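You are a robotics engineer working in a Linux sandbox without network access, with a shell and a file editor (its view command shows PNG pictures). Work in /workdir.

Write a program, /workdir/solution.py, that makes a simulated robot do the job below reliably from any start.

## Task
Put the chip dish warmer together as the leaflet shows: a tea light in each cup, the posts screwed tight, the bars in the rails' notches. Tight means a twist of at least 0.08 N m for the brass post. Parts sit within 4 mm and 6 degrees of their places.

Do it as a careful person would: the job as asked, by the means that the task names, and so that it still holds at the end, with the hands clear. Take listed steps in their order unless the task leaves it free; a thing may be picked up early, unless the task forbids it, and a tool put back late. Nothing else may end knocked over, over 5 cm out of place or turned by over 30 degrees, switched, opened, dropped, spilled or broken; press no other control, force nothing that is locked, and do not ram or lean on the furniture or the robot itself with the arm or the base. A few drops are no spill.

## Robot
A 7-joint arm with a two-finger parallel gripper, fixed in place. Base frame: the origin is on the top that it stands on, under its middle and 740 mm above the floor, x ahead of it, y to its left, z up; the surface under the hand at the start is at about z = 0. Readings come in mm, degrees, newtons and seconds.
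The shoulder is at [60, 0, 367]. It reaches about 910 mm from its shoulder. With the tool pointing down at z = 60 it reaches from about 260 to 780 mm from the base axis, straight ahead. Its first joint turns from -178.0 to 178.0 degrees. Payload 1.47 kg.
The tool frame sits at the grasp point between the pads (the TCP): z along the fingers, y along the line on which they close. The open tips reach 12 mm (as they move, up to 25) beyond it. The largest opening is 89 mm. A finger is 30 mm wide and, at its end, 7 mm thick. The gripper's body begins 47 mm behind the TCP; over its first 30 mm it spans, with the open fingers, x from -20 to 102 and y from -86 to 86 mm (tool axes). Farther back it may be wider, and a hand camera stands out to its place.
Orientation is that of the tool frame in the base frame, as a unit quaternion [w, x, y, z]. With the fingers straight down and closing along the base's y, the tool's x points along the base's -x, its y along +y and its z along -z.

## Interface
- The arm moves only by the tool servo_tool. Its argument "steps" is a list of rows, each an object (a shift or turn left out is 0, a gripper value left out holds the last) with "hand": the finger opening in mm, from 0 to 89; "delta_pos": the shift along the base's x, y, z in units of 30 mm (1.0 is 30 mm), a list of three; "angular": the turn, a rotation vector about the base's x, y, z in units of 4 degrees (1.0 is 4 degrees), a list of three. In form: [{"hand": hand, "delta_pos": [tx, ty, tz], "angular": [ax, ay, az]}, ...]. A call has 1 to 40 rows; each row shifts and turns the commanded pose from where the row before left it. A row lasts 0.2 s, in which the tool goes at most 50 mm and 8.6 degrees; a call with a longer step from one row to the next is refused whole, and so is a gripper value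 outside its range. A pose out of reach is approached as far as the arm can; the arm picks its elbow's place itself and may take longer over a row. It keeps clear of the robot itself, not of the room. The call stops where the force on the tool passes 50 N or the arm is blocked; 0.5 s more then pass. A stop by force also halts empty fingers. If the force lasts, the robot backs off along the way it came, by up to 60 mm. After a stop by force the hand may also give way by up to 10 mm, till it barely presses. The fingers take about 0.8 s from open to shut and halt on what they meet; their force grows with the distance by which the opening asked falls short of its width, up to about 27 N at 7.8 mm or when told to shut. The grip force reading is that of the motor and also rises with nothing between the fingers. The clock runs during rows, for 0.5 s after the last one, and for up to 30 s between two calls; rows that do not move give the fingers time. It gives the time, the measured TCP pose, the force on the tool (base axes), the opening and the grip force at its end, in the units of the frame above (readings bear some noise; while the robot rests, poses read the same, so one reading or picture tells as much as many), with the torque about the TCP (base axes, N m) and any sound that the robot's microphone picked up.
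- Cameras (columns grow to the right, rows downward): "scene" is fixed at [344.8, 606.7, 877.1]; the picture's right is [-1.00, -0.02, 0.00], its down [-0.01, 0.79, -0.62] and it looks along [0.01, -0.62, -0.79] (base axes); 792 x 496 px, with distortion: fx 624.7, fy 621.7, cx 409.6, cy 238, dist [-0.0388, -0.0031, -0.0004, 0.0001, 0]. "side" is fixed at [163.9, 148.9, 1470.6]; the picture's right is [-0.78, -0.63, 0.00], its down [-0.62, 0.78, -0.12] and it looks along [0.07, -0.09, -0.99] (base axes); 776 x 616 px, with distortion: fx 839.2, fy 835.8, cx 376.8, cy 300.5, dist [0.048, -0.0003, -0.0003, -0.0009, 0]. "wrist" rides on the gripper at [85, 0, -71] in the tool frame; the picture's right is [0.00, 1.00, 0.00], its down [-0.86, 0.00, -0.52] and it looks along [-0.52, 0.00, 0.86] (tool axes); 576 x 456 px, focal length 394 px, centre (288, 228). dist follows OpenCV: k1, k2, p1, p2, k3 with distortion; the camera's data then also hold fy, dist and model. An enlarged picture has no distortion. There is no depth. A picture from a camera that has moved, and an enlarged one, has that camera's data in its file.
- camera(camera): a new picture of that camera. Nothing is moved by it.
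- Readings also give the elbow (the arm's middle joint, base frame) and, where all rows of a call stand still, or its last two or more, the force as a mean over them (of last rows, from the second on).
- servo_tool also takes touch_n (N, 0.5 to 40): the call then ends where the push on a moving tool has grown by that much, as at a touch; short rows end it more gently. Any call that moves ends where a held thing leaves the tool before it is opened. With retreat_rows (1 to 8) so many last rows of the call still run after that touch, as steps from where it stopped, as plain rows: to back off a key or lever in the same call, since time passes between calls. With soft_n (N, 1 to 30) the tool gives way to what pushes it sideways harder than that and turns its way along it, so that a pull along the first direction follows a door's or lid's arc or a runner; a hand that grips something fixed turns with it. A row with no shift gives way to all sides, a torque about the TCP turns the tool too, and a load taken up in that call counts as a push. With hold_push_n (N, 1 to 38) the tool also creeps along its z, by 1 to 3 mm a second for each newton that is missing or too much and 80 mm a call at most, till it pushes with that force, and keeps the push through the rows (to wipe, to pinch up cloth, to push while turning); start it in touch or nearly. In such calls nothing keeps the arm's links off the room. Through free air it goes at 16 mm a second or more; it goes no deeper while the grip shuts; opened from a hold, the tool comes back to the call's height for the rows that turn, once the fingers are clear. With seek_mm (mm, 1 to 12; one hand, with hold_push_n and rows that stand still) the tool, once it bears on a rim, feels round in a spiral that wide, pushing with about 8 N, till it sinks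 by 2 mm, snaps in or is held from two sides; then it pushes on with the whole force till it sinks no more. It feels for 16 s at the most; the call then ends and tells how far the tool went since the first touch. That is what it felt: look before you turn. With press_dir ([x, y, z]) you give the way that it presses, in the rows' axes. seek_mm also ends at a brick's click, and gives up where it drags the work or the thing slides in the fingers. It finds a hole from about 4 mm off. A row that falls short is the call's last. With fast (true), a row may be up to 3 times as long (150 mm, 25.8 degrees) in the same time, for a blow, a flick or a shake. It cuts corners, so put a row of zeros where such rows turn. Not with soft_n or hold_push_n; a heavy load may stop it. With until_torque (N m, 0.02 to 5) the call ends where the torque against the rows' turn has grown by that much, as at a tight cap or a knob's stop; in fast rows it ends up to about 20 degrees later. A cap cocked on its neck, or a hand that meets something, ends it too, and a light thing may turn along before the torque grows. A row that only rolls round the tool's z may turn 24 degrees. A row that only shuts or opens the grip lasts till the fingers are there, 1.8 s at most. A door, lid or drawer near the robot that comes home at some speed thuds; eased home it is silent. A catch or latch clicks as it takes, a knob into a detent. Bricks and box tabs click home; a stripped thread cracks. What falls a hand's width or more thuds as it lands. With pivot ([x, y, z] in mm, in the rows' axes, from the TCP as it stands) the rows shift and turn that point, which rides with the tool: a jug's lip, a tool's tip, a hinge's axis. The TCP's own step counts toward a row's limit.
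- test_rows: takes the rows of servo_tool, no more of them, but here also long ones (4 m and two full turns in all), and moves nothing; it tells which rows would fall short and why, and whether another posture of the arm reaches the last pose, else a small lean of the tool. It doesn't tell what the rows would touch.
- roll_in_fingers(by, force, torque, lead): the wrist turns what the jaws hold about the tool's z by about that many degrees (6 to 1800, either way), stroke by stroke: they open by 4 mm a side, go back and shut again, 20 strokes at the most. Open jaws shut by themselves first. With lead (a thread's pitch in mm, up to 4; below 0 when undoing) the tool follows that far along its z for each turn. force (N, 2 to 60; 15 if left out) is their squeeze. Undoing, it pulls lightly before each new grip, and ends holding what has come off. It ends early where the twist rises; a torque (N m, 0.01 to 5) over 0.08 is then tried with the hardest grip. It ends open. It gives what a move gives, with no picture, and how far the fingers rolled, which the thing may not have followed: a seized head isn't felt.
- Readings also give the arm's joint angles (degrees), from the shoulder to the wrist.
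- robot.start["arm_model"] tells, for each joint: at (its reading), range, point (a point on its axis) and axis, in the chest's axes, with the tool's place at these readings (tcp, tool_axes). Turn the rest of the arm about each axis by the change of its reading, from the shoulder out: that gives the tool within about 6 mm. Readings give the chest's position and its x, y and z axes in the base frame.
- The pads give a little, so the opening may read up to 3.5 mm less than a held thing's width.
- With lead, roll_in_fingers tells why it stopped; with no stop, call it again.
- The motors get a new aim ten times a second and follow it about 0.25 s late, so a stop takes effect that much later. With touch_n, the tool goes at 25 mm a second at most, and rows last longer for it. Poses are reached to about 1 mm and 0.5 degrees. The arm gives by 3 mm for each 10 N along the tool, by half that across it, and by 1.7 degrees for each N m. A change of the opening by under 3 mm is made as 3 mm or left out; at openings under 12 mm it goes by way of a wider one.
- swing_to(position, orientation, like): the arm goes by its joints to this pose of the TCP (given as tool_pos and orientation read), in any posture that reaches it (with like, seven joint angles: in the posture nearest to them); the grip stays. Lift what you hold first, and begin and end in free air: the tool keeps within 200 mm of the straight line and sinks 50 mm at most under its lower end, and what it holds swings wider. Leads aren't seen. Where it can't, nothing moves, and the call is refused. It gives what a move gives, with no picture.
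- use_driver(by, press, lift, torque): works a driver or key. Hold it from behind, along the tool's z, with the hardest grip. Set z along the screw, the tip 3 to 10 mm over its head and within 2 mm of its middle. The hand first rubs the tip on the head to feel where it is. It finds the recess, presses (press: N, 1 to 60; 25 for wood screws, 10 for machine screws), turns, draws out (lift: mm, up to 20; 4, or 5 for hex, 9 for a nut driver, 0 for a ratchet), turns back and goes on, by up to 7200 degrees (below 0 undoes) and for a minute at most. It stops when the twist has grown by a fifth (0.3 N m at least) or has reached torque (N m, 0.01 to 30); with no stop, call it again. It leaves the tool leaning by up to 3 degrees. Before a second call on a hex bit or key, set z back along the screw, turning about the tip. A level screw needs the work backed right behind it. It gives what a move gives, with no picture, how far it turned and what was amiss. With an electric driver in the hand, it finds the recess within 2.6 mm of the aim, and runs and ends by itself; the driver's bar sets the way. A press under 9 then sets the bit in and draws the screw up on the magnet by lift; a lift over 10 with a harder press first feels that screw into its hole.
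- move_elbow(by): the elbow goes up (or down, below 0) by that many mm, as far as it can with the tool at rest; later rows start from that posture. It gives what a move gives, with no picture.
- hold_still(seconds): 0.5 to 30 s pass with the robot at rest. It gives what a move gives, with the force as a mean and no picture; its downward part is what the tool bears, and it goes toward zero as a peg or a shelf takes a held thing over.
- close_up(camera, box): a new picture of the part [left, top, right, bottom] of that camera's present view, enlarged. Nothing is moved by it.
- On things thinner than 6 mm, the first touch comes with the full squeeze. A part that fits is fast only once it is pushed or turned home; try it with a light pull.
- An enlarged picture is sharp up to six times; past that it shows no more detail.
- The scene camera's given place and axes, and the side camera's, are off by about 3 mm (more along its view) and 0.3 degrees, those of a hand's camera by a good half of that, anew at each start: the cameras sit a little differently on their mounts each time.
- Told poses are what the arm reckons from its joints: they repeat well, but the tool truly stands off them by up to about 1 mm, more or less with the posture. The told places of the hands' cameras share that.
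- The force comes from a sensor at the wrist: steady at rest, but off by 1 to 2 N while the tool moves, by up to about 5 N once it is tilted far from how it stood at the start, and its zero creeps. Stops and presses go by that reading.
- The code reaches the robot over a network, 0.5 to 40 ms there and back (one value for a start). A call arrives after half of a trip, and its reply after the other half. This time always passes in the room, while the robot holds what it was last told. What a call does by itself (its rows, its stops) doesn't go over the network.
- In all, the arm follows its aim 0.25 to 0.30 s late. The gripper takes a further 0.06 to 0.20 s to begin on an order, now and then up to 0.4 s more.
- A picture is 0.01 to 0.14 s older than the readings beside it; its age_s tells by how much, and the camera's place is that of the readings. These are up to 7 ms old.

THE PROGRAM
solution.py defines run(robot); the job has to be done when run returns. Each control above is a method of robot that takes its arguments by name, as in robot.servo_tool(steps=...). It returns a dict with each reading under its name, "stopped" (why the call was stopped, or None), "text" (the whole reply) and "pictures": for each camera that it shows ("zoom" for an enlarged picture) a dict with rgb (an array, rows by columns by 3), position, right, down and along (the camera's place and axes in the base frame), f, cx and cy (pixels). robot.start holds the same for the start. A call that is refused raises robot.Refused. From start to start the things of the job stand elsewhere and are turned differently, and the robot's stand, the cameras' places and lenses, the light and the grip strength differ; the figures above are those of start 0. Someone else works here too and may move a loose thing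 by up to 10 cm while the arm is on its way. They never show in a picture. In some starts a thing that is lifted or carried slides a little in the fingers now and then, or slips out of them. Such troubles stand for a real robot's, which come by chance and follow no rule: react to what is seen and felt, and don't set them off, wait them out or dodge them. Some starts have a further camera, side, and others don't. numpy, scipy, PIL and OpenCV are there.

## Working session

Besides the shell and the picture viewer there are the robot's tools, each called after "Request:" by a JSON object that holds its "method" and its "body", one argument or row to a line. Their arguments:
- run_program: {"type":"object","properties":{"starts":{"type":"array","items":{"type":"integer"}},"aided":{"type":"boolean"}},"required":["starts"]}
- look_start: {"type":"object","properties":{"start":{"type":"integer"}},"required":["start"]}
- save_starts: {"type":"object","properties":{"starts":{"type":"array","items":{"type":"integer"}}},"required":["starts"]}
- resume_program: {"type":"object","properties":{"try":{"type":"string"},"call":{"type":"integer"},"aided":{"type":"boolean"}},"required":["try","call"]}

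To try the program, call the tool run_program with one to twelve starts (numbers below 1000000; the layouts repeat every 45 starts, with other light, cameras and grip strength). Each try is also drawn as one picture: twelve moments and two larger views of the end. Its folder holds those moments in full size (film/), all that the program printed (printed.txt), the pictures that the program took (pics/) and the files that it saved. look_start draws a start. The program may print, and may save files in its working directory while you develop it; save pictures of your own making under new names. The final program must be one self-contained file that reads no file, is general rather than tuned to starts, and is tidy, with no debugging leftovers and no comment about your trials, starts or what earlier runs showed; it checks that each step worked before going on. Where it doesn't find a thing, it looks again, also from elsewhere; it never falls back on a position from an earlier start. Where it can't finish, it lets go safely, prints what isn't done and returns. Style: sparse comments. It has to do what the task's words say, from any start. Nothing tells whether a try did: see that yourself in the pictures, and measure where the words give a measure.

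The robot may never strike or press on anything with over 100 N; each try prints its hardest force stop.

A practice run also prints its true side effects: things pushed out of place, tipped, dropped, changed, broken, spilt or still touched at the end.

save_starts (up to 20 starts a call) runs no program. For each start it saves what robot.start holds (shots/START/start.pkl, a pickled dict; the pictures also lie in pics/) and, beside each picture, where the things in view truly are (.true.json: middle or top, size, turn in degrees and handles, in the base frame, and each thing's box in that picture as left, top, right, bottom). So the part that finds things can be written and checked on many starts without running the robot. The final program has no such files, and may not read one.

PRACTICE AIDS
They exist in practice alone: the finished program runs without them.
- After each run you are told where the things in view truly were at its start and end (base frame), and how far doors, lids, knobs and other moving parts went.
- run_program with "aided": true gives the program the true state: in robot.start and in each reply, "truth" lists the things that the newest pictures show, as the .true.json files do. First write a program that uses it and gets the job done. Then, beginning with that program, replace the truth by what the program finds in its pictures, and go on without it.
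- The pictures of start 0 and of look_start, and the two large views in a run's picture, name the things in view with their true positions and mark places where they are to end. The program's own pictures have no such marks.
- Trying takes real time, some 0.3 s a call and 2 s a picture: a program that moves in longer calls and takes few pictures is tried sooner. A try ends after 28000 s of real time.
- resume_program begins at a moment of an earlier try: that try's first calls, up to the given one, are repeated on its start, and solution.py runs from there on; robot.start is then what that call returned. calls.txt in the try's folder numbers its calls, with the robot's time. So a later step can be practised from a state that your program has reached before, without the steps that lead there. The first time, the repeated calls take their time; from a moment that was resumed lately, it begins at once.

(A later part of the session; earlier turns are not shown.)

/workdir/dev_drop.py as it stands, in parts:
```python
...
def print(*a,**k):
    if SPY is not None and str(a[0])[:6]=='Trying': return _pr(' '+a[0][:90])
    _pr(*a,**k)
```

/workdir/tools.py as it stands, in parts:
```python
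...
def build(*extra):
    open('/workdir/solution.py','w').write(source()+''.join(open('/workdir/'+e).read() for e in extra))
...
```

Request:
{"method": "run_program", "body": {
  "starts": [4505,9008,13510,18012,22516,27019,31520,36021,40523,45024,49525,54027]
}}

```text
start 4505: the program ran to its end; ended at 690 s after 333 calls; force stops 0; side effects: none; picture: runs/065_start4505/film.png
truly, at the start (base frame, mm): candle cup middle [614.0, 24.0, 17.0], turned 83.0 degrees; tea light middle [564.0, 112.0, 20.0], turned -35.0 degrees; candle cup middle [502.0, 40.0, 17.0], turned 139.0 degrees; tea light middle [517.0, 210.0, 20.0], turned -139.0 degrees; candle cup middle [489.0, -47.0, 17.0], turned 74.0 degrees; tea light middle [403.0, 40.0, 20.0], turned -155.0 degrees; notched rail middle [136.0, -400.0, 18.0], turned 51.0 degrees; notched rail middle [122.0, -334.0, 18.0], turned -135.0 degrees; grid bar middle [99.0, -191.0, 18.0], turned -135.0 degrees; grid bar middle [59.0, -231.0, 18.0], turned -135.0 degrees; grid bar middle [20.0, -270.0, 18.0], turned -135.0 degrees; grid bar middle [-66.0, -363.0, 9.0], turned -137.0 degrees; brass post middle [457.0, 173.0, 21.0], turned 172.0 degrees; brass post middle [334.0, 180.0, 18.0], turned 95.0 degrees; brass post middle [287.0, 159.0, 11.0], turned -94.0 degrees; brass post middle [339.0, 85.0, 43.0], turned -135.0 degrees
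truly, at the end (base frame, mm): candle cup middle [273.0, -163.0, 31.0], turned 51.0 degrees; tea light middle [273.0, -164.0, 38.0], turned -90.0 degrees; candle cup middle [326.0, -55.0, 31.0], turned 151.0 degrees; tea light middle [299.0, -109.0, 38.0], turned 164.0 degrees; candle cup middle [299.0, -109.0, 31.0], turned 98.0 degrees; tea light middle [326.0, -54.0, 38.0], turned -138.0 degrees; notched rail middle [350.0, -135.0, 82.0], turned 64.0 degrees; notched rail middle [249.0, -85.0, 82.0], turned -116.0 degrees; grid bar middle [266.0, -177.0, 90.0], turned -116.0 degrees; grid bar middle [310.0, -87.0, 90.0], turned -116.0 degrees; grid bar middle [289.0, -132.0, 90.0], turned -116.0 degrees; grid bar middle [332.0, -41.0, 90.0], turned -116.0 degrees; brass post middle [296.0, 12.0, 57.0], turned 50.0 degrees; brass post middle [302.0, -231.0, 57.0], turned 85.0 degrees; brass post middle [201.0, -182.0, 57.0], turned 88.0 degrees; brass post middle [397.0, -37.0, 57.0], turned -154.0 degrees
All assembled.

start 9008: the program ran to its end; ended at 775 s after 376 calls; force stops 0; side effects: none; picture: runs/065_start9008/film.png
truly, at the start (base frame, mm): candle cup middle [367.0, 587.0, 17.0], turned -36.0 degrees; tea light middle [207.0, 470.0, 20.0], turned -142.0 degrees; candle cup middle [388.0, 490.0, 17.0], turned 38.0 degrees; tea light middle [270.0, 490.0, 20.0], turned -90.0 degrees; candle cup middle [395.0, 408.0, 17.0], turned 162.0 degrees; tea light middle [231.0, 391.0, 20.0], turned -46.0 degrees; notched rail middle [399.0, -122.0, 18.0], turned 86.0 degrees; notched rail middle [323.0, -50.0, 18.0], turned -90.0 degrees; grid bar middle [205.0, 35.0, 18.0], turned -90.0 degrees; grid bar middle [202.0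, -200.0, 9.0], turned 95.0 degrees; grid bar middle [205.0, -77.0, 18.0], turned -90.0 degrees; grid bar middle [205.0, -133.0, 18.0], turned -90.0 degrees; brass post middle [38.0, 550.0, 11.0], turned -157.0 degrees; brass post middle [78.0, 441.0, 11.0], turned 126.0 degrees; brass post middle [100.0, 479.0, 15.0], turned -141.0 degrees; brass post middle [141.0, 434.0, 21.0], turned 125.0 degrees
truly, at the end (base frame, mm): candle cup middle [271.0, 299.0, 31.0], turned -31.0 degrees; tea light middle [271.0, 298.0, 38.0], turned -161.0 degrees; candle cup middle [302.0, 182.0, 31.0], turned 19.0 degrees; tea light middle [302.0, 182.0, 38.0], turned -110.0 degrees; candle cup middle [287.0, 241.0, 31.0], turned -171.0 degrees; tea light middle [287.0, 241.0, 38.0], turned -61.0 degrees; notched rail middle [340.0, 256.0, 82.0], turned -75.0 degrees; notched rail middle [233.0, 228.0, 82.0], turned 105.0 degrees; grid bar middle [293.0, 217.0, 90.0], turned -75.0 degrees; grid bar middle [266.0, 315.0, 90.0], turned 105.0 degrees; grid bar middle [280.0, 266.0, 90.0], turned -76.0 degrees; grid bar middle [303.0, 169.0, 90.0], turned -75.0 degrees; brass post middle [260.0, 122.0, 57.0], turned 139.0 degrees; brass post middle [313.0, 359.0, 57.0], turned 177.0 degrees; brass post middle [205.0, 331.0, 57.0], turned -4.0 degrees; brass post middle [368.0, 150.0, 57.0], turned 36.0 degrees
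All assembled.

start 13510: the program ran to its end; ended at 781 s after 385 calls; force stops 0; side effects: none; picture: runs/065_start13510/film.png
truly, at the start (base frame, mm): candle cup middle [411.0, 36.0, 17.0], turned 105.0 degrees; tea light middle [630.0, 39.0, 20.0], turned -14.0 degrees; candle cup middle [554.0, 152.0, 17.0], turned -111.0 degrees; tea light middle [441.0, 114.0, 20.0], turned -37.0 degrees; candle cup middle [414.0, -139.0, 17.0], turned -32.0 degrees; tea light middle [583.0, -4.0, 20.0], turned -68.0 degrees; notched rail middle [168.0, -380.0, 18.0], turned -135.0 degrees; notched rail middle [122.0, -334.0, 18.0], turned -135.0 degrees; grid bar middle [99.0, -191.0, 18.0], turned -135.0 degrees; grid bar middle [59.0, -231.0, 18.0], turned -135.0 degrees; grid bar middle [-79.0, -342.0, 9.0], turned -152.0 degrees; grid bar middle [-20.0, -310.0, 18.0], turned -135.0 degrees; brass post middle [466.0, 175.0, 21.0], turned -96.0 degrees; brass post middle [281.0, 152.0, 11.0], turned 90.0 degrees; brass post middle [361.0, 221.0, 11.0], turned 135.0 degrees; brass post middle [343.0, 250.0, 11.0], turned 132.0 degrees
truly, at the end (base frame, mm): candle cup middle [323.0, -56.0, 31.0], turned 121.0 degrees; tea light middle [297.0, -110.0, 38.0], turned -10.0 degrees; candle cup middle [272.0, -164.0, 31.0], turned -158.0 degrees; tea light middle [272.0, -164.0, 38.0], turned -105.0 degrees; candle cup middle [297.0, -110.0, 31.0], turned -8.0 degrees; tea light middle [323.0, -56.0, 38.0], turned -92.0 degrees; notched rail middle [246.0, -85.0, 82.0], turned -116.0 degrees; notched rail middle [348.0, -135.0, 82.0], turned -116.0 degrees; grid bar middle [265.0, -177.0, 90.0], turned -116.0 degrees; grid bar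 middle [308.0, -87.0, 90.0], turned -116.0 degrees; grid bar middle [330.0, -42.0, 90.0], turned -116.0 degrees; grid bar middle [286.0, -132.0, 90.0], turned -116.0 degrees; brass post middle [395.0, -37.0, 57.0], turned 157.0 degrees; brass post middle [294.0, 12.0, 57.0], turned 120.0 degrees; brass post middle [300.0, -232.0, 57.0], turned -130.0 degrees; brass post middle [200.0, -183.0, 57.0], turned 13.0 degrees
Trying again: the grip missed the tea light.
All assembled.

start 18012: the program ran to its end; ended at 752 s after 360 calls; force stops 0; side effects: none; picture: runs/065_start18012/film.png
truly, at the start (base frame, mm): candle cup middle [593.0, 128.0, 17.0], turned 147.0 degrees; tea light middle [648.0, 44.0, 17.0], turned -51.0 degrees; candle cup middle [494.0, 162.0, 17.0], turned 160.0 degrees; tea light middle [499.0, 43.0, 20.0], turned -67.0 degrees; candle cup middle [453.0, -27.0, 17.0], turned -78.0 degrees; tea light middle [550.0, -4.0, 20.0], turned -169.0 degrees; notched rail middle [168.0, -380.0, 18.0], turned -135.0 degrees; notched rail middle [122.0, -334.0, 18.0], turned -135.0 degrees; grid bar middle [99.0, -191.0, 18.0], turned -135.0 degrees; grid bar middle [59.0, -231.0, 18.0], turned -135.0 degrees; grid bar middle [-73.0, -353.0, 9.0], turned 40.0 degrees; grid bar middle [-20.0, -310.0, 18.0], turned -135.0 degrees; brass post middle [358.0, 247.0, 11.0], turned -22.0 degrees; brass post middle [384.0, 130.0, 21.0], turned -154.0 degrees; brass post middle [338.0, 210.0, 11.0], turned -151.0 degrees; brass post middle [285.0, 159.0, 11.0], turned 146.0 degrees
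truly, at the end (base frame, mm): candle cup middle [298.0, -112.0, 31.0], turned 146.0 degrees; tea light middle [324.0, -57.0, 38.0], turned -122.0 degrees; candle cup middle [274.0, -166.0, 31.0], turned 108.0 degrees; tea light middle [298.0, -111.0, 38.0], turned -149.0 degrees; candle cup middle [324.0, -57.0, 31.0], turned -44.0 degrees; tea light middle [274.0, -165.0, 38.0], turned 152.0 degrees; notched rail middle [249.0, -88.0, 82.0], turned -115.0 degrees; notched rail middle [348.0, -136.0, 82.0], turned -115.0 degrees; grid bar middle [266.0, -180.0, 90.0], turned -115.0 degrees; grid bar middle [306.0, -88.0, 90.0], turned -115.0 degrees; grid bar middle [330.0, -43.0, 90.0], turned -116.0 degrees; grid bar middle [288.0, -135.0, 90.0], turned -115.0 degrees; brass post middle [303.0, -233.0, 57.0], turned -60.0 degrees; brass post middle [396.0, -38.0, 57.0], turned -23.0 degrees; brass post middle [294.0, 10.0, 57.0], turned 150.0 degrees; brass post middle [202.0, -185.0, 57.0], turned 85.0 degrees
All assembled.

start 22516: the program ran to its end; ended at 755 s after 363 calls; force stops 0; side effects: none; picture: runs/065_start22516/film.png
truly, at the start (base frame, mm): candle cup middle [618.0, 54.0, 16.0], turned 61.0 degrees; tea light middle [511.0, 99.0, 20.0], turned 90.0 degrees; candle cup middle [467.0, 28.0, 17.0], turned 118.0 degrees; tea light middle [575.0, -27.0, 18.0], turned -22.0 degrees; candle cup middle [398.0, -62.0, 17.0], turned -133.0 degrees; tea light middle [380.0, 10.0, 20.0], turned -74.0 degrees; notched rail middle [161.0, -390.0, 18.0], turned -136.0 degrees; notched rail middle [87.0, -370.0, 18.0], turned -135.0 degrees; grid bar middle [64.0, -226.0, 18.0], turned -135.0 degrees; grid bar middle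 [24.0, -266.0, 18.0], turned -135.0 degrees; grid bar middle [-16.0, -305.0, 18.0], turned -135.0 degrees; grid bar middle [-55.0, -345.0, 18.0], turned -135.0 degrees; brass post middle [489.0, 217.0, 12.0], turned -18.0 degrees; brass post middle [361.0, 76.0, 21.0], turned 100.0 degrees; brass post middle [235.0, 155.0, 11.0], turned -18.0 degrees; brass post middle [304.0, 49.0, 43.0], turned -135.0 degrees
truly, at the end (base frame, mm): candle cup middle [291.0, -123.0, 31.0], turned -44.0 degrees; tea light middle [247.0, -164.0, 38.0], turned 71.0 degrees; candle cup middle [206.0, -207.0, 31.0], turned 61.0 degrees; tea light middle [291.0, -123.0, 38.0], turned -87.0 degrees; candle cup middle [248.0, -164.0, 31.0], turned -124.0 degrees; tea light middle [206.0, -206.0, 38.0], turned -133.0 degrees; notched rail middle [209.0, -124.0, 82.0], turned 45.0 degrees; notched rail middle [287.0, -203.0, 82.0], turned -136.0 degrees; grid bar middle [303.0, -112.0, 90.0], turned -136.0 degrees; grid bar middle [231.0, -181.0, 90.0], turned -135.0 degrees; grid bar middle [266.0, -145.0, 90.0], turned -136.0 degrees; grid bar middle [195.0, -215.0, 90.0], turned -136.0 degrees; brass post middle [287.0, -48.0, 57.0], turned 138.0 degrees; brass post middle [210.0, -279.0, 57.0], turned 61.0 degrees; brass post middle [132.0, -199.0, 57.0], turned 99.0 degrees; brass post middle [365.0, -128.0, 57.0], turned -172.0 degrees
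Trying again: the post is not where it was.
All assembled.

start 27019: the program ran to its end; ended at 714 s after 360 calls; force stops 0; side effects: none; picture: runs/065_start27019/film.png
truly, at the start (base frame, mm): candle cup middle [600.0, 102.0, 17.0], turned 87.0 degrees; tea light middle [489.0, 151.0, 20.0], turned 68.0 degrees; candle cup middle [543.0, 28.0, 17.0], turned -37.0 degrees; tea light middle [467.0, 85.0, 20.0], turned -135.0 degrees; candle cup middle [422.0, -93.0, 17.0], turned 137.0 degrees; tea light middle [409.0, 45.0, 20.0], turned -149.0 degrees; notched rail middle [168.0, -380.0, 18.0], turned -135.0 degrees; notched rail middle [122.0, -334.0, 18.0], turned -135.0 degrees; grid bar middle [99.0, -191.0, 18.0], turned -135.0 degrees; grid bar middle [59.0, -231.0, 18.0], turned -135.0 degrees; grid bar middle [20.0, -270.0, 18.0], turned -135.0 degrees; grid bar middle [-115.0, -313.0, 9.0], turned -57.0 degrees; brass post middle [382.0, 262.0, 11.0], turned 80.0 degrees; brass post middle [345.0, 215.0, 11.0], turned 1.0 degrees; brass post middle [364.0, 140.0, 21.0], turned 162.0 degrees; brass post middle [326.0, 179.0, 17.0], turned 64.0 degrees
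truly, at the end (base frame, mm): candle cup middle [289.0, -118.0, 31.0], turned 3.0 degrees; tea light middle [315.0, -63.0, 38.0], turned 76.0 degrees; candle cup middle [316.0, -63.0, 31.0], turned -19.0 degrees; tea light middle [264.0, -172.0, 38.0], turned 168.0 degrees; candle cup middle [265.0, -173.0, 31.0], turned 113.0 degrees; tea light middle [289.0, -117.0, 38.0], turned 143.0 degrees; notched rail middle [239.0, -93.0, 82.0], turned -115.0 degrees; notched rail middle [340.0, -141.0, 82.0], turned -115.0 degrees; grid bar middle [258.0, -186.0, 90.0], turned -115.0 degrees; grid bar middle [300.0, -95.0, 90.0], turned -115.0 degrees; grid bar middle [279.0, -139.0, 90.0], turned -115.0 degrees; grid bar middle [322.0, -49.0, 90.0], turned -115.0 degrees; brass post middle [194.0, -192.0, 57.0], turned -38.0 degrees; brass post middle [285.0, 4.0, 57.0], turned -12.0 degrees; brass post middle [386.0, -43.0, 57.0], turned 107.0 degrees; brass post middle [296.0, -239.0, 57.0], turned 11.0 degrees
All assembled.

start 31520: the program ran to its end; ended at 826 s after 473 calls; force stops 0; side effects: none; picture: runs/065_start31520/film.png
truly, at the start (base frame, mm): candle cup middle [415.0, 570.0, 17.0], turned -97.0 degrees; tea light middle [282.0, 567.0, 20.0], turned 153.0 degrees; candle cup middle [355.0, 490.0, 17.0], turned -90.0 degrees; tea light middle [235.0, 472.0, 20.0], turned -137.0 degrees; candle cup middle [380.0, 241.0, 17.0], turned 61.0 degrees; tea light middle [270.0, 410.0, 20.0], turned -90.0 degrees; notched rail middle [387.0, -50.0, 18.0], turned -90.0 degrees; notched rail middle [323.0, -50.0, 18.0], turned -90.0 degrees; grid bar middle [205.0, 35.0, 18.0], turned -90.0 degrees; grid bar middle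 [205.0, -21.0, 18.0], turned -90.0 degrees; grid bar middle [205.0, -77.0, 18.0], turned -90.0 degrees; grid bar middle [205.0, -192.0, 15.0], turned 80.0 degrees; brass post middle [175.0, 643.0, 12.0], turned 18.0 degrees; brass post middle [90.0, 403.0, 11.0], turned 164.0 degrees; brass post middle [107.0, 442.0, 16.0], turned -141.0 degrees; brass post middle [152.0, 508.0, 21.0], turned -175.0 degrees
truly, at the end (base frame, mm): candle cup middle [245.0, 304.0, 31.0], turned -84.0 degrees; tea light middle [266.0, 246.0, 38.0], turned 136.0 degrees; candle cup middle [266.0, 247.0, 31.0], turned -75.0 degrees; tea light middle [286.0, 189.0, 38.0], turned -167.0 degrees; candle cup middle [286.0, 190.0, 31.0], turned 74.0 degrees; tea light middle [245.0, 304.0, 38.0], turned -107.0 degrees; notched rail middle [212.0, 228.0, 82.0], turned 110.0 degrees; notched rail middle [318.0, 266.0, 82.0], turned 110.0 degrees; grid bar middle [291.0, 177.0, 90.0], turned -70.0 degrees; grid bar middle [238.0, 317.0, 90.0], turned -70.0 degrees; grid bar middle [255.0, 271.0, 90.0], turned -70.0 degrees; grid bar middle [273.0, 223.0, 90.0], turned 110.0 degrees; brass post middle [281.0, 368.0, 57.0], turned -70.0 degrees; brass post middle [176.0, 330.0, 57.0], turned 63.0 degrees; brass post middle [355.0, 165.0, 57.0], turned -27.0 degrees; brass post middle [249.0, 127.0, 57.0], turned -165.0 degrees
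Trying again: the post is not where it was.
Trying again: the post is not where it was.
Trying again: stopped in row 5: the arm was blocked (arm near the robot's body); the commanded pose is now the measured one.
All assembled.

start 36021: the program ran to its end; ended at 770 s after 390 calls; force stops 0; side effects: none; picture: runs/065_start36021/film.png
truly, at the start (base frame, mm): candle cup middle [566.0, 117.0, 17.0], turned -43.0 degrees; tea light middle [540.0, 213.0, 15.0], turned 170.0 degrees; candle cup middle [527.0, 25.0, 17.0], turned -135.0 degrees; tea light middle [389.0, 95.0, 20.0], turned -91.0 degrees; candle cup middle [493.0, -40.0, 17.0], turned -29.0 degrees; tea light middle [431.0, 43.0, 20.0], turned -95.0 degrees; notched rail middle [121.0, -459.0, 18.0], turned -120.0 degrees; notched rail middle [122.0, -334.0, 18.0], turned -135.0 degrees; grid bar middle [99.0, -191.0, 18.0], turned -135.0 degrees; grid bar middle [59.0, -231.0, 18.0], turned -135.0 degrees; grid bar middle [20.0, -270.0, 18.0], turned -135.0 degrees; grid bar middle [-46.0, -357.0, 17.0], turned -118.0 degrees; brass post middle [426.0, 237.0, 21.0], turned -171.0 degrees; brass post middle [424.0, 170.0, 43.0], turned -135.0 degrees; brass post middle [368.0, 212.0, 17.0], turned 168.0 degrees; brass post middle [322.0, 191.0, 11.0], turned 108.0 degrees
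truly, at the end (base frame, mm): candle cup middle [298.0, -110.0, 31.0], turned -131.0 degrees; tea light middle [323.0, -57.0, 38.0], turned 163.0 degrees; candle cup middle [273.0, -165.0, 31.0], turned -173.0 degrees; tea light middle [272.0, -165.0, 38.0], turned -137.0 degrees; candle cup middle [323.0, -56.0, 31.0], turned -3.0 degrees; tea light middle [298.0, -111.0, 38.0], turned -98.0 degrees; notched rail middle [348.0, -135.0, 82.0], turned -115.0 degrees; notched rail middle [246.0, -87.0, 82.0], turned -116.0 degrees; grid bar middle [265.0, -179.0, 90.0], turned -115.0 degrees; grid bar middle [308.0, -89.0, 90.0], turned -116.0 degrees; grid bar middle [286.0, -134.0, 90.0], turned -116.0 degrees; grid bar middle [330.0, -44.0, 90.0], turned -116.0 degrees; brass post middle [294.0, 11.0, 57.0], turned 51.0 degrees; brass post middle [395.0, -38.0, 57.0], turned -174.0 degrees; brass post middle [301.0, -233.0, 57.0], turned -79.0 degrees; brass post middle [200.0, -184.0, 57.0], turned 63.0 degrees
Trying again: the grip missed the cup.
All assembled.

start 40523: the program ran to its end; ended at 819 s after 417 calls; force stops 0; side effects: none; picture: runs/065_start40523/film.png
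truly, at the start (base frame, mm): candle cup middle [311.0, 500.0, 17.0], turned 174.0 degrees; tea light middle [237.0, 525.0, 18.0], turned 100.0 degrees; candle cup middle [369.0, 398.0, 17.0], turned -102.0 degrees; tea light middle [415.0, 492.0, 20.0], turned 22.0 degrees; candle cup middle [279.0, 290.0, 17.0], turned -77.0 degrees; tea light middle [222.0, 354.0, 20.0], turned 85.0 degrees; notched rail middle [410.0, -106.0, 18.0], turned 91.0 degrees; notched rail middle [323.0, -150.0, 18.0], turned -90.0 degrees; grid bar middle [205.0, -65.0, 18.0], turned -90.0 degrees; grid bar middle [205.0, -121.0, 18.0], turned -90.0 degrees; grid bar middle [205.0, -177.0, 18.0], turned -90.0 degrees; grid bar middle [205.0, -233.0, 18.0], turned -90.0 degrees; brass post middle [180.0, 511.0, 21.0], turned -104.0 degrees; brass post middle [146.0, 365.0, 21.0], turned 68.0 degrees; brass post middle [127.0, 405.0, 21.0], turned -113.0 degrees; brass post middle [86.0, 345.0, 11.0], turned 102.0 degrees
truly, at the end (base frame, mm): candle cup middle [290.0, 129.0, 31.0], turned 179.0 degrees; tea light middle [271.0, 186.0, 38.0], turned 13.0 degrees; candle cup middle [271.0, 186.0, 31.0], turned -91.0 degrees; tea light middle [289.0, 129.0, 38.0], turned -22.0 degrees; candle cup middle [309.0, 73.0, 31.0], turned -107.0 degrees; tea light middle [309.0, 73.0, 38.0], turned 36.0 degrees; notched rail middle [236.0, 111.0, 82.0], turned -71.0 degrees; notched rail middle [343.0, 148.0, 82.0], turned 109.0 degrees; grid bar middle [314.0, 59.0, 90.0], turned -71.0 degrees; grid bar middle [265.0, 201.0, 90.0], turned -71.0 degrees; grid bar middle [281.0, 153.0, 90.0], turned -71.0 degrees; grid bar middle [297.0, 106.0, 90.0], turned -71.0 degrees; brass post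 middle [378.0, 45.0, 57.0], turned 43.0 degrees; brass post middle [307.0, 250.0, 57.0], turned -152.0 degrees; brass post middle [202.0, 213.0, 57.0], turned 21.0 degrees; brass post middle [272.0, 9.0, 57.0], turned -46.0 degrees
Trying again: stopped in row 4: the held thing left the tool; the commanded pose is now the measured one.
Trying again: stopped in row 4: the held thing left the tool; the commanded pose is now the measured one.
Trying again: stopped in row 3: the held thing left the tool; the commanded pose is now the measured one.
All assembled.

start 45024: the program ran to its end; ended at 755 s after 362 calls; force stops 0; side effects: none; picture: runs/065_start45024/film.png
truly, at the start (base frame, mm): candle cup middle [592.0, -9.0, 16.0], turned -51.0 degrees; tea light middle [559.0, 163.0, 20.0], turned -22.0 degrees; candle cup middle [527.0, 25.0, 17.0], turned -135.0 degrees; tea light middle [468.0, 103.0, 20.0], turned 26.0 degrees; candle cup middle [463.0, 2.0, 17.0], turned -43.0 degrees; tea light middle [391.0, 16.0, 20.0], turned 41.0 degrees; notched rail middle [168.0, -380.0, 18.0], turned -135.0 degrees; notched rail middle [122.0, -334.0, 18.0], turned -135.0 degrees; grid bar middle [99.0, -191.0, 18.0], turned -135.0 degrees; grid bar middle [59.0, -231.0, 18.0], turned -135.0 degrees; grid bar middle [20.0, -270.0, 18.0], turned -135.0 degrees; grid bar middle [-43.0, -336.0, 18.0], turned -131.0 degrees; brass post middle [413.0, 233.0, 21.0], turned 167.0 degrees; brass post middle [424.0, 170.0, 43.0], turned -135.0 degrees; brass post middle [368.0, 271.0, 11.0], turned -98.0 degrees; brass post middle [273.0, 199.0, 11.0], turned -49.0 degrees
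truly, at the end (base frame, mm): candle cup middle [325.0, -57.0, 31.0], turned -78.0 degrees; tea light middle [270.0, -165.0, 38.0], turned -78.0 degrees; candle cup middle [271.0, -165.0, 31.0], turned -179.0 degrees; tea light middle [297.0, -110.0, 38.0], turned -72.0 degrees; candle cup middle [297.0, -111.0, 31.0], turned -32.0 degrees; tea light middle [325.0, -57.0, 38.0], turned 7.0 degrees; notched rail middle [347.0, -136.0, 82.0], turned -117.0 degrees; notched rail middle [248.0, -87.0, 82.0], turned 63.0 degrees; grid bar middle [330.0, -45.0, 90.0], turned -117.0 degrees; grid bar middle [264.0, -179.0, 90.0], turned -117.0 degrees; grid bar middle [287.0, -135.0, 90.0], turned -116.0 degrees; grid bar middle [309.0, -90.0, 90.0], turned -116.0 degrees; brass post middle [296.0, 10.0, 57.0], turned 34.0 degrees; brass post middle [396.0, -40.0, 57.0], turned -174.0 degrees; brass post middle [300.0, -233.0, 57.0], turned -115.0 degrees; brass post middle [199.0, -183.0, 57.0], turned 137.0 degrees
Trying again: the rail is not where it was.
All assembled.

start 49525: the program ran to its end; ended at 712 s after 355 calls; force stops 0; side effects: none; picture: runs/065_start49525/film.png
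truly, at the start (base frame, mm): candle cup middle [661.0, -383.0, 17.0], turned 115.0 degrees; tea light middle [678.0, -232.0, 20.0], turned 154.0 degrees; candle cup middle [499.0, -273.0, 17.0], turned -4.0 degrees; tea light middle [597.0, -240.0, 20.0], turned -104.0 degrees; candle cup middle [241.0, -386.0, 17.0], turned -155.0 degrees; tea light middle [673.0, -317.0, 20.0], turned 1.0 degrees; notched rail middle [60.0, -387.0, 18.0], turned -177.0 degrees; notched rail middle [50.0, -323.0, 18.0], turned 180.0 degrees; grid bar middle [135.0, -205.0, 18.0], turned 180.0 degrees; grid bar middle [79.0, -205.0, 18.0], turned 180.0 degrees; grid bar middle [23.0, -205.0, 18.0], turned 180.0 degrees; grid bar middle [-33.0, -205.0, 18.0], turned 180.0 degrees; brass post middle [750.0, -135.0, 14.0], turned -52.0 degrees; brass post middle [485.0, -184.0, 21.0], turned 91.0 degrees; brass post middle [614.0, -91.0, 11.0], turned 51.0 degrees; brass post middle [509.0, -127.0, 21.0], turned -144.0 degrees
truly, at the end (base frame, mm): candle cup middle [379.0, -250.0, 31.0], turned 113.0 degrees; tea light middle [319.0, -249.0, 38.0], turned 132.0 degrees; candle cup middle [319.0, -249.0, 31.0], turned -14.0 degrees; tea light middle [258.0, -248.0, 38.0], turned -126.0 degrees; candle cup middle [259.0, -249.0, 31.0], turned -138.0 degrees; tea light middle [380.0, -249.0, 38.0], turned -16.0 degrees; notched rail middle [320.0, -193.0, 82.0], turned 180.0 degrees; notched rail middle [319.0, -305.0, 82.0], turned 180.0 degrees; grid bar middle [395.0, -251.0, 90.0], turned 180.0 degrees; grid bar middle [295.0, -249.0, 90.0], turned 180.0 degrees; grid bar middle [345.0, -249.0, 90.0], turned 180.0 degrees; grid bar middle [244.0, -249.0, 90.0], turned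 180.0 degrees; brass post middle [212.0, -193.0, 57.0], turned -53.0 degrees; brass post middle [428.0, -194.0, 57.0], turned -78.0 degrees; brass post middle [211.0, -305.0, 57.0], turned 25.0 degrees; brass post middle [427.0, -306.0, 57.0], turned 118.0 degrees
Trying again: the post is not where it was.
All assembled.

start 54027: the program ran to its end; ended at 751 s after 367 calls; force stops 0; side effects: none; picture: runs/065_start54027/film.png
truly, at the start (base frame, mm): candle cup middle [609.0, 134.0, 16.0], turned -60.0 degrees; tea light middle [514.0, 185.0, 20.0], turned 29.0 degrees; candle cup middle [564.0, -8.0, 17.0], turned 157.0 degrees; tea light middle [501.0, 43.0, 20.0], turned 137.0 degrees; candle cup middle [347.0, -213.0, 17.0], turned 136.0 degrees; tea light middle [395.0, 22.0, 20.0], turned -41.0 degrees; notched rail middle [169.0, -358.0, 18.0], turned -137.0 degrees; notched rail middle [122.0, -334.0, 18.0], turned -135.0 degrees; grid bar middle [99.0, -191.0, 18.0], turned -135.0 degrees; grid bar middle [59.0, -231.0, 18.0], turned -135.0 degrees; grid bar middle [-78.0, -332.0, 15.0], turned -122.0 degrees; grid bar middle [-20.0, -310.0, 18.0], turned -135.0 degrees; brass post middle [485.0, 237.0, 21.0], turned 137.0 degrees; brass post middle [324.0, 266.0, 11.0], turned 100.0 degrees; brass post middle [307.0, 166.0, 15.0], turned 78.0 degrees; brass post middle [355.0, 99.0, 21.0], turned -173.0 degrees
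truly, at the end (base frame, mm): candle cup middle [324.0, -56.0, 31.0], turned -43.0 degrees; tea light middle [323.0, -55.0, 38.0], turned -14.0 degrees; candle cup middle [272.0, -163.0, 31.0], turned 119.0 degrees; tea light middle [297.0, -110.0, 38.0], turned 136.0 degrees; candle cup middle [298.0, -110.0, 31.0], turned 155.0 degrees; tea light middle [271.0, -163.0, 38.0], turned -77.0 degrees; notched rail middle [347.0, -135.0, 82.0], turned -116.0 degrees; notched rail middle [248.0, -87.0, 82.0], turned -116.0 degrees; grid bar middle [265.0, -178.0, 90.0], turned -116.0 degrees; grid bar middle [309.0, -88.0, 90.0], turned -116.0 degrees; grid bar middle [329.0, -43.0, 90.0], turned -116.0 degrees; grid bar middle [288.0, -134.0, 90.0], turned -116.0 degrees; brass post middle [395.0, -37.0, 57.0], turned 20.0 degrees; brass post middle [301.0, -231.0, 57.0], turned -5.0 degrees; brass post middle [294.0, 12.0, 57.0], turned 20.0 degrees; brass post middle [200.0, -183.0, 57.0], turned 72.0 degrees
All assembled.
```

```bash
cd /workdir; python3 - <<'E'
import itertools
L=[l.split() for l in open('/workdir/runs/065_start31520/calls.txt') if l[0].isdigit()]
out=[]
for k,g in itertools.groupby(L,key=lambda l:l[3]):
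    g=list(g)
    if k!='camera' and (len(g)>9 or k=='swing_to'): out.append(f"{g[0][0]}-{g[-1][0]} t{g[0][1]}-{g[-1][1]} {k}")
print('\n'.join(out))
E
```

```text
13-13 t46.4-46.4 swing_to
25-25 t70.8-70.8 swing_to
34-34 t85.5-85.5 swing_to
38-38 t90.6-90.6 swing_to
50-50 t110.5-110.5 swing_to
123-123 t216.7-216.7 swing_to
131-151 t227.6-286.3 servo_tool
156-156 t292.1-292.1 swing_to
182-182 t335.6-335.6 swing_to
192-209 t347.8-402.4 servo_tool
225-225 t423.4-423.4 swing_to
237-237 t449.9-449.9 swing_to
246-264 t463.9-519.5 servo_tool
280-280 t542.7-542.7 swing_to
291-291 t563.9-563.9 swing_to
294-294 t569.2-569.2 swing_to
309-309 t593.9-593.9 swing_to
325-325 t616.6-616.6 swing_to
335-353 t629.8-684.8 servo_tool
381-381 t742.4-742.4 swing_to
394-394 t764.0-764.0 swing_to
```

```bash
cd /workdir && sed -n '266,340p' runs/065_start31520/calls.txt | awk '{printf "%s:%s:%s ", $1,$2,substr($4,1,3)}'; echo; python3 -c "from tools import *; build('dev_hook.py')"
```

```text
266:522.8:ser 267:522.8:cam 268:525.0:ser 269:525.0:cam 270:527.9:ser 271:529.6:ser 272:532.4:ser 273:532.4:cam 274:533.8:ser 275:535.5:ser 276:537.6:ser 277:539.4:ser 278:539.4:cam 279:541.6:ser 280:542.7:swi 281:545.3:ser 282:545.3:cam 283:548.1:ser 284:550.0:ser 285:553.9:ser 286:553.9:cam 287:555.3:ser 288:557.0:ser 289:559.1:ser 290:561.4:ser 291:563.9:swi 292:566.2:ser 293:568.2:ser 294:569.2:swi 295:571.7:ser 296:571.7:cam 297:574.4:ser 298:575.1:ser 299:575.9:ser 300:577.9:ser 301:580.0:ser 302:583.8:ser 303:585.6:ser 304:587.7:ser 305:587.7:cam 306:589.3:ser 307:590.2:ser 308:592.1:ser 309:593.9:swi 310:596.3:ser 311:596.3:cam 312:597.7:ser 313:599.5:ser 314:601.6:ser 315:602.5:ser 316:604.7:ser 317:604.7:cam 318:606.5:ser 319:606.5:cam 320:607.9:ser 321:607.9:cam 322:609.5:ser 323:609.5:cam 324:611.9:ser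 325:616.6:swi 326:618.8:ser 327:618.8:cam 328:621.5:ser 329:622.2:ser 330:622.9:ser 331:623.7:ser 332:625.6:ser 333:628.0:ser 334:628.0:cam 335:629.8:ser 336:630.5:ser 337:631.2:ser 338:631.9:ser 339:634.0:ser 340:637.2:ser 
```

Request:
{"method": "run_program", "body": {
  "starts": [31520]
}}

```text
start 31520: the program ran to its end; ended at 747 s after 382 calls; force stops 0; side effects: none; picture: runs/066_start31520/film.png
truly, at the start (base frame, mm): candle cup middle [415.0, 570.0, 17.0], turned -97.0 degrees; tea light middle [282.0, 567.0, 20.0], turned 153.0 degrees; candle cup middle [355.0, 490.0, 17.0], turned -90.0 degrees; tea light middle [235.0, 472.0, 20.0], turned -137.0 degrees; candle cup middle [380.0, 241.0, 17.0], turned 61.0 degrees; tea light middle [270.0, 410.0, 20.0], turned -90.0 degrees; notched rail middle [387.0, -50.0, 18.0], turned -90.0 degrees; notched rail middle [323.0, -50.0, 18.0], turned -90.0 degrees; grid bar middle [205.0, 35.0, 18.0], turned -90.0 degrees; grid bar middle [205.0, -21.0, 18.0], turned -90.0 degrees; grid bar middle [205.0, -77.0, 18.0], turned -90.0 degrees; grid bar middle [205.0, -192.0, 15.0], turned 80.0 degrees; brass post middle [175.0, 643.0, 12.0], turned 18.0 degrees; brass post middle [90.0, 403.0, 11.0], turned 164.0 degrees; brass post middle [107.0, 442.0, 16.0], turned -141.0 degrees; brass post middle [152.0, 508.0, 21.0], turned -175.0 degrees
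truly, at the end (base frame, mm): candle cup middle [244.0, 304.0, 31.0], turned -92.0 degrees; tea light middle [265.0, 246.0, 38.0], turned 148.0 degrees; candle cup middle [265.0, 246.0, 31.0], turned -74.0 degrees; tea light middle [285.0, 190.0, 38.0], turned -171.0 degrees; candle cup middle [285.0, 191.0, 31.0], turned 63.0 degrees; tea light middle [243.0, 303.0, 38.0], turned -118.0 degrees; notched rail middle [213.0, 228.0, 82.0], turned 110.0 degrees; notched rail middle [318.0, 266.0, 82.0], turned 110.0 degrees; grid bar middle [256.0, 270.0, 90.0], turned -70.0 degrees; grid bar middle [240.0, 317.0, 90.0], turned -70.0 degrees; grid bar middle [291.0, 176.0, 90.0], turned -70.0 degrees; grid bar middle [275.0, 224.0, 90.0], turned 110.0 degrees; brass post middle [175.0, 329.0, 57.0], turned -24.0 degrees; brass post middle [355.0, 165.0, 57.0], turned -7.0 degrees; brass post middle [249.0, 126.0, 57.0], turned -130.0 degrees; brass post middle [280.0, 368.0, 57.0], turned 97.0 degrees
#239 Trying again: no way to take the post.
#375 All assembled.
```

```bash
cd /workdir && python3 -c "from tools import *; build()" && cmp solution.py final_v1.py && md5sum solution.py
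```

```text
88d0c65c2766b064608b325cc8e290a0  solution.py
```

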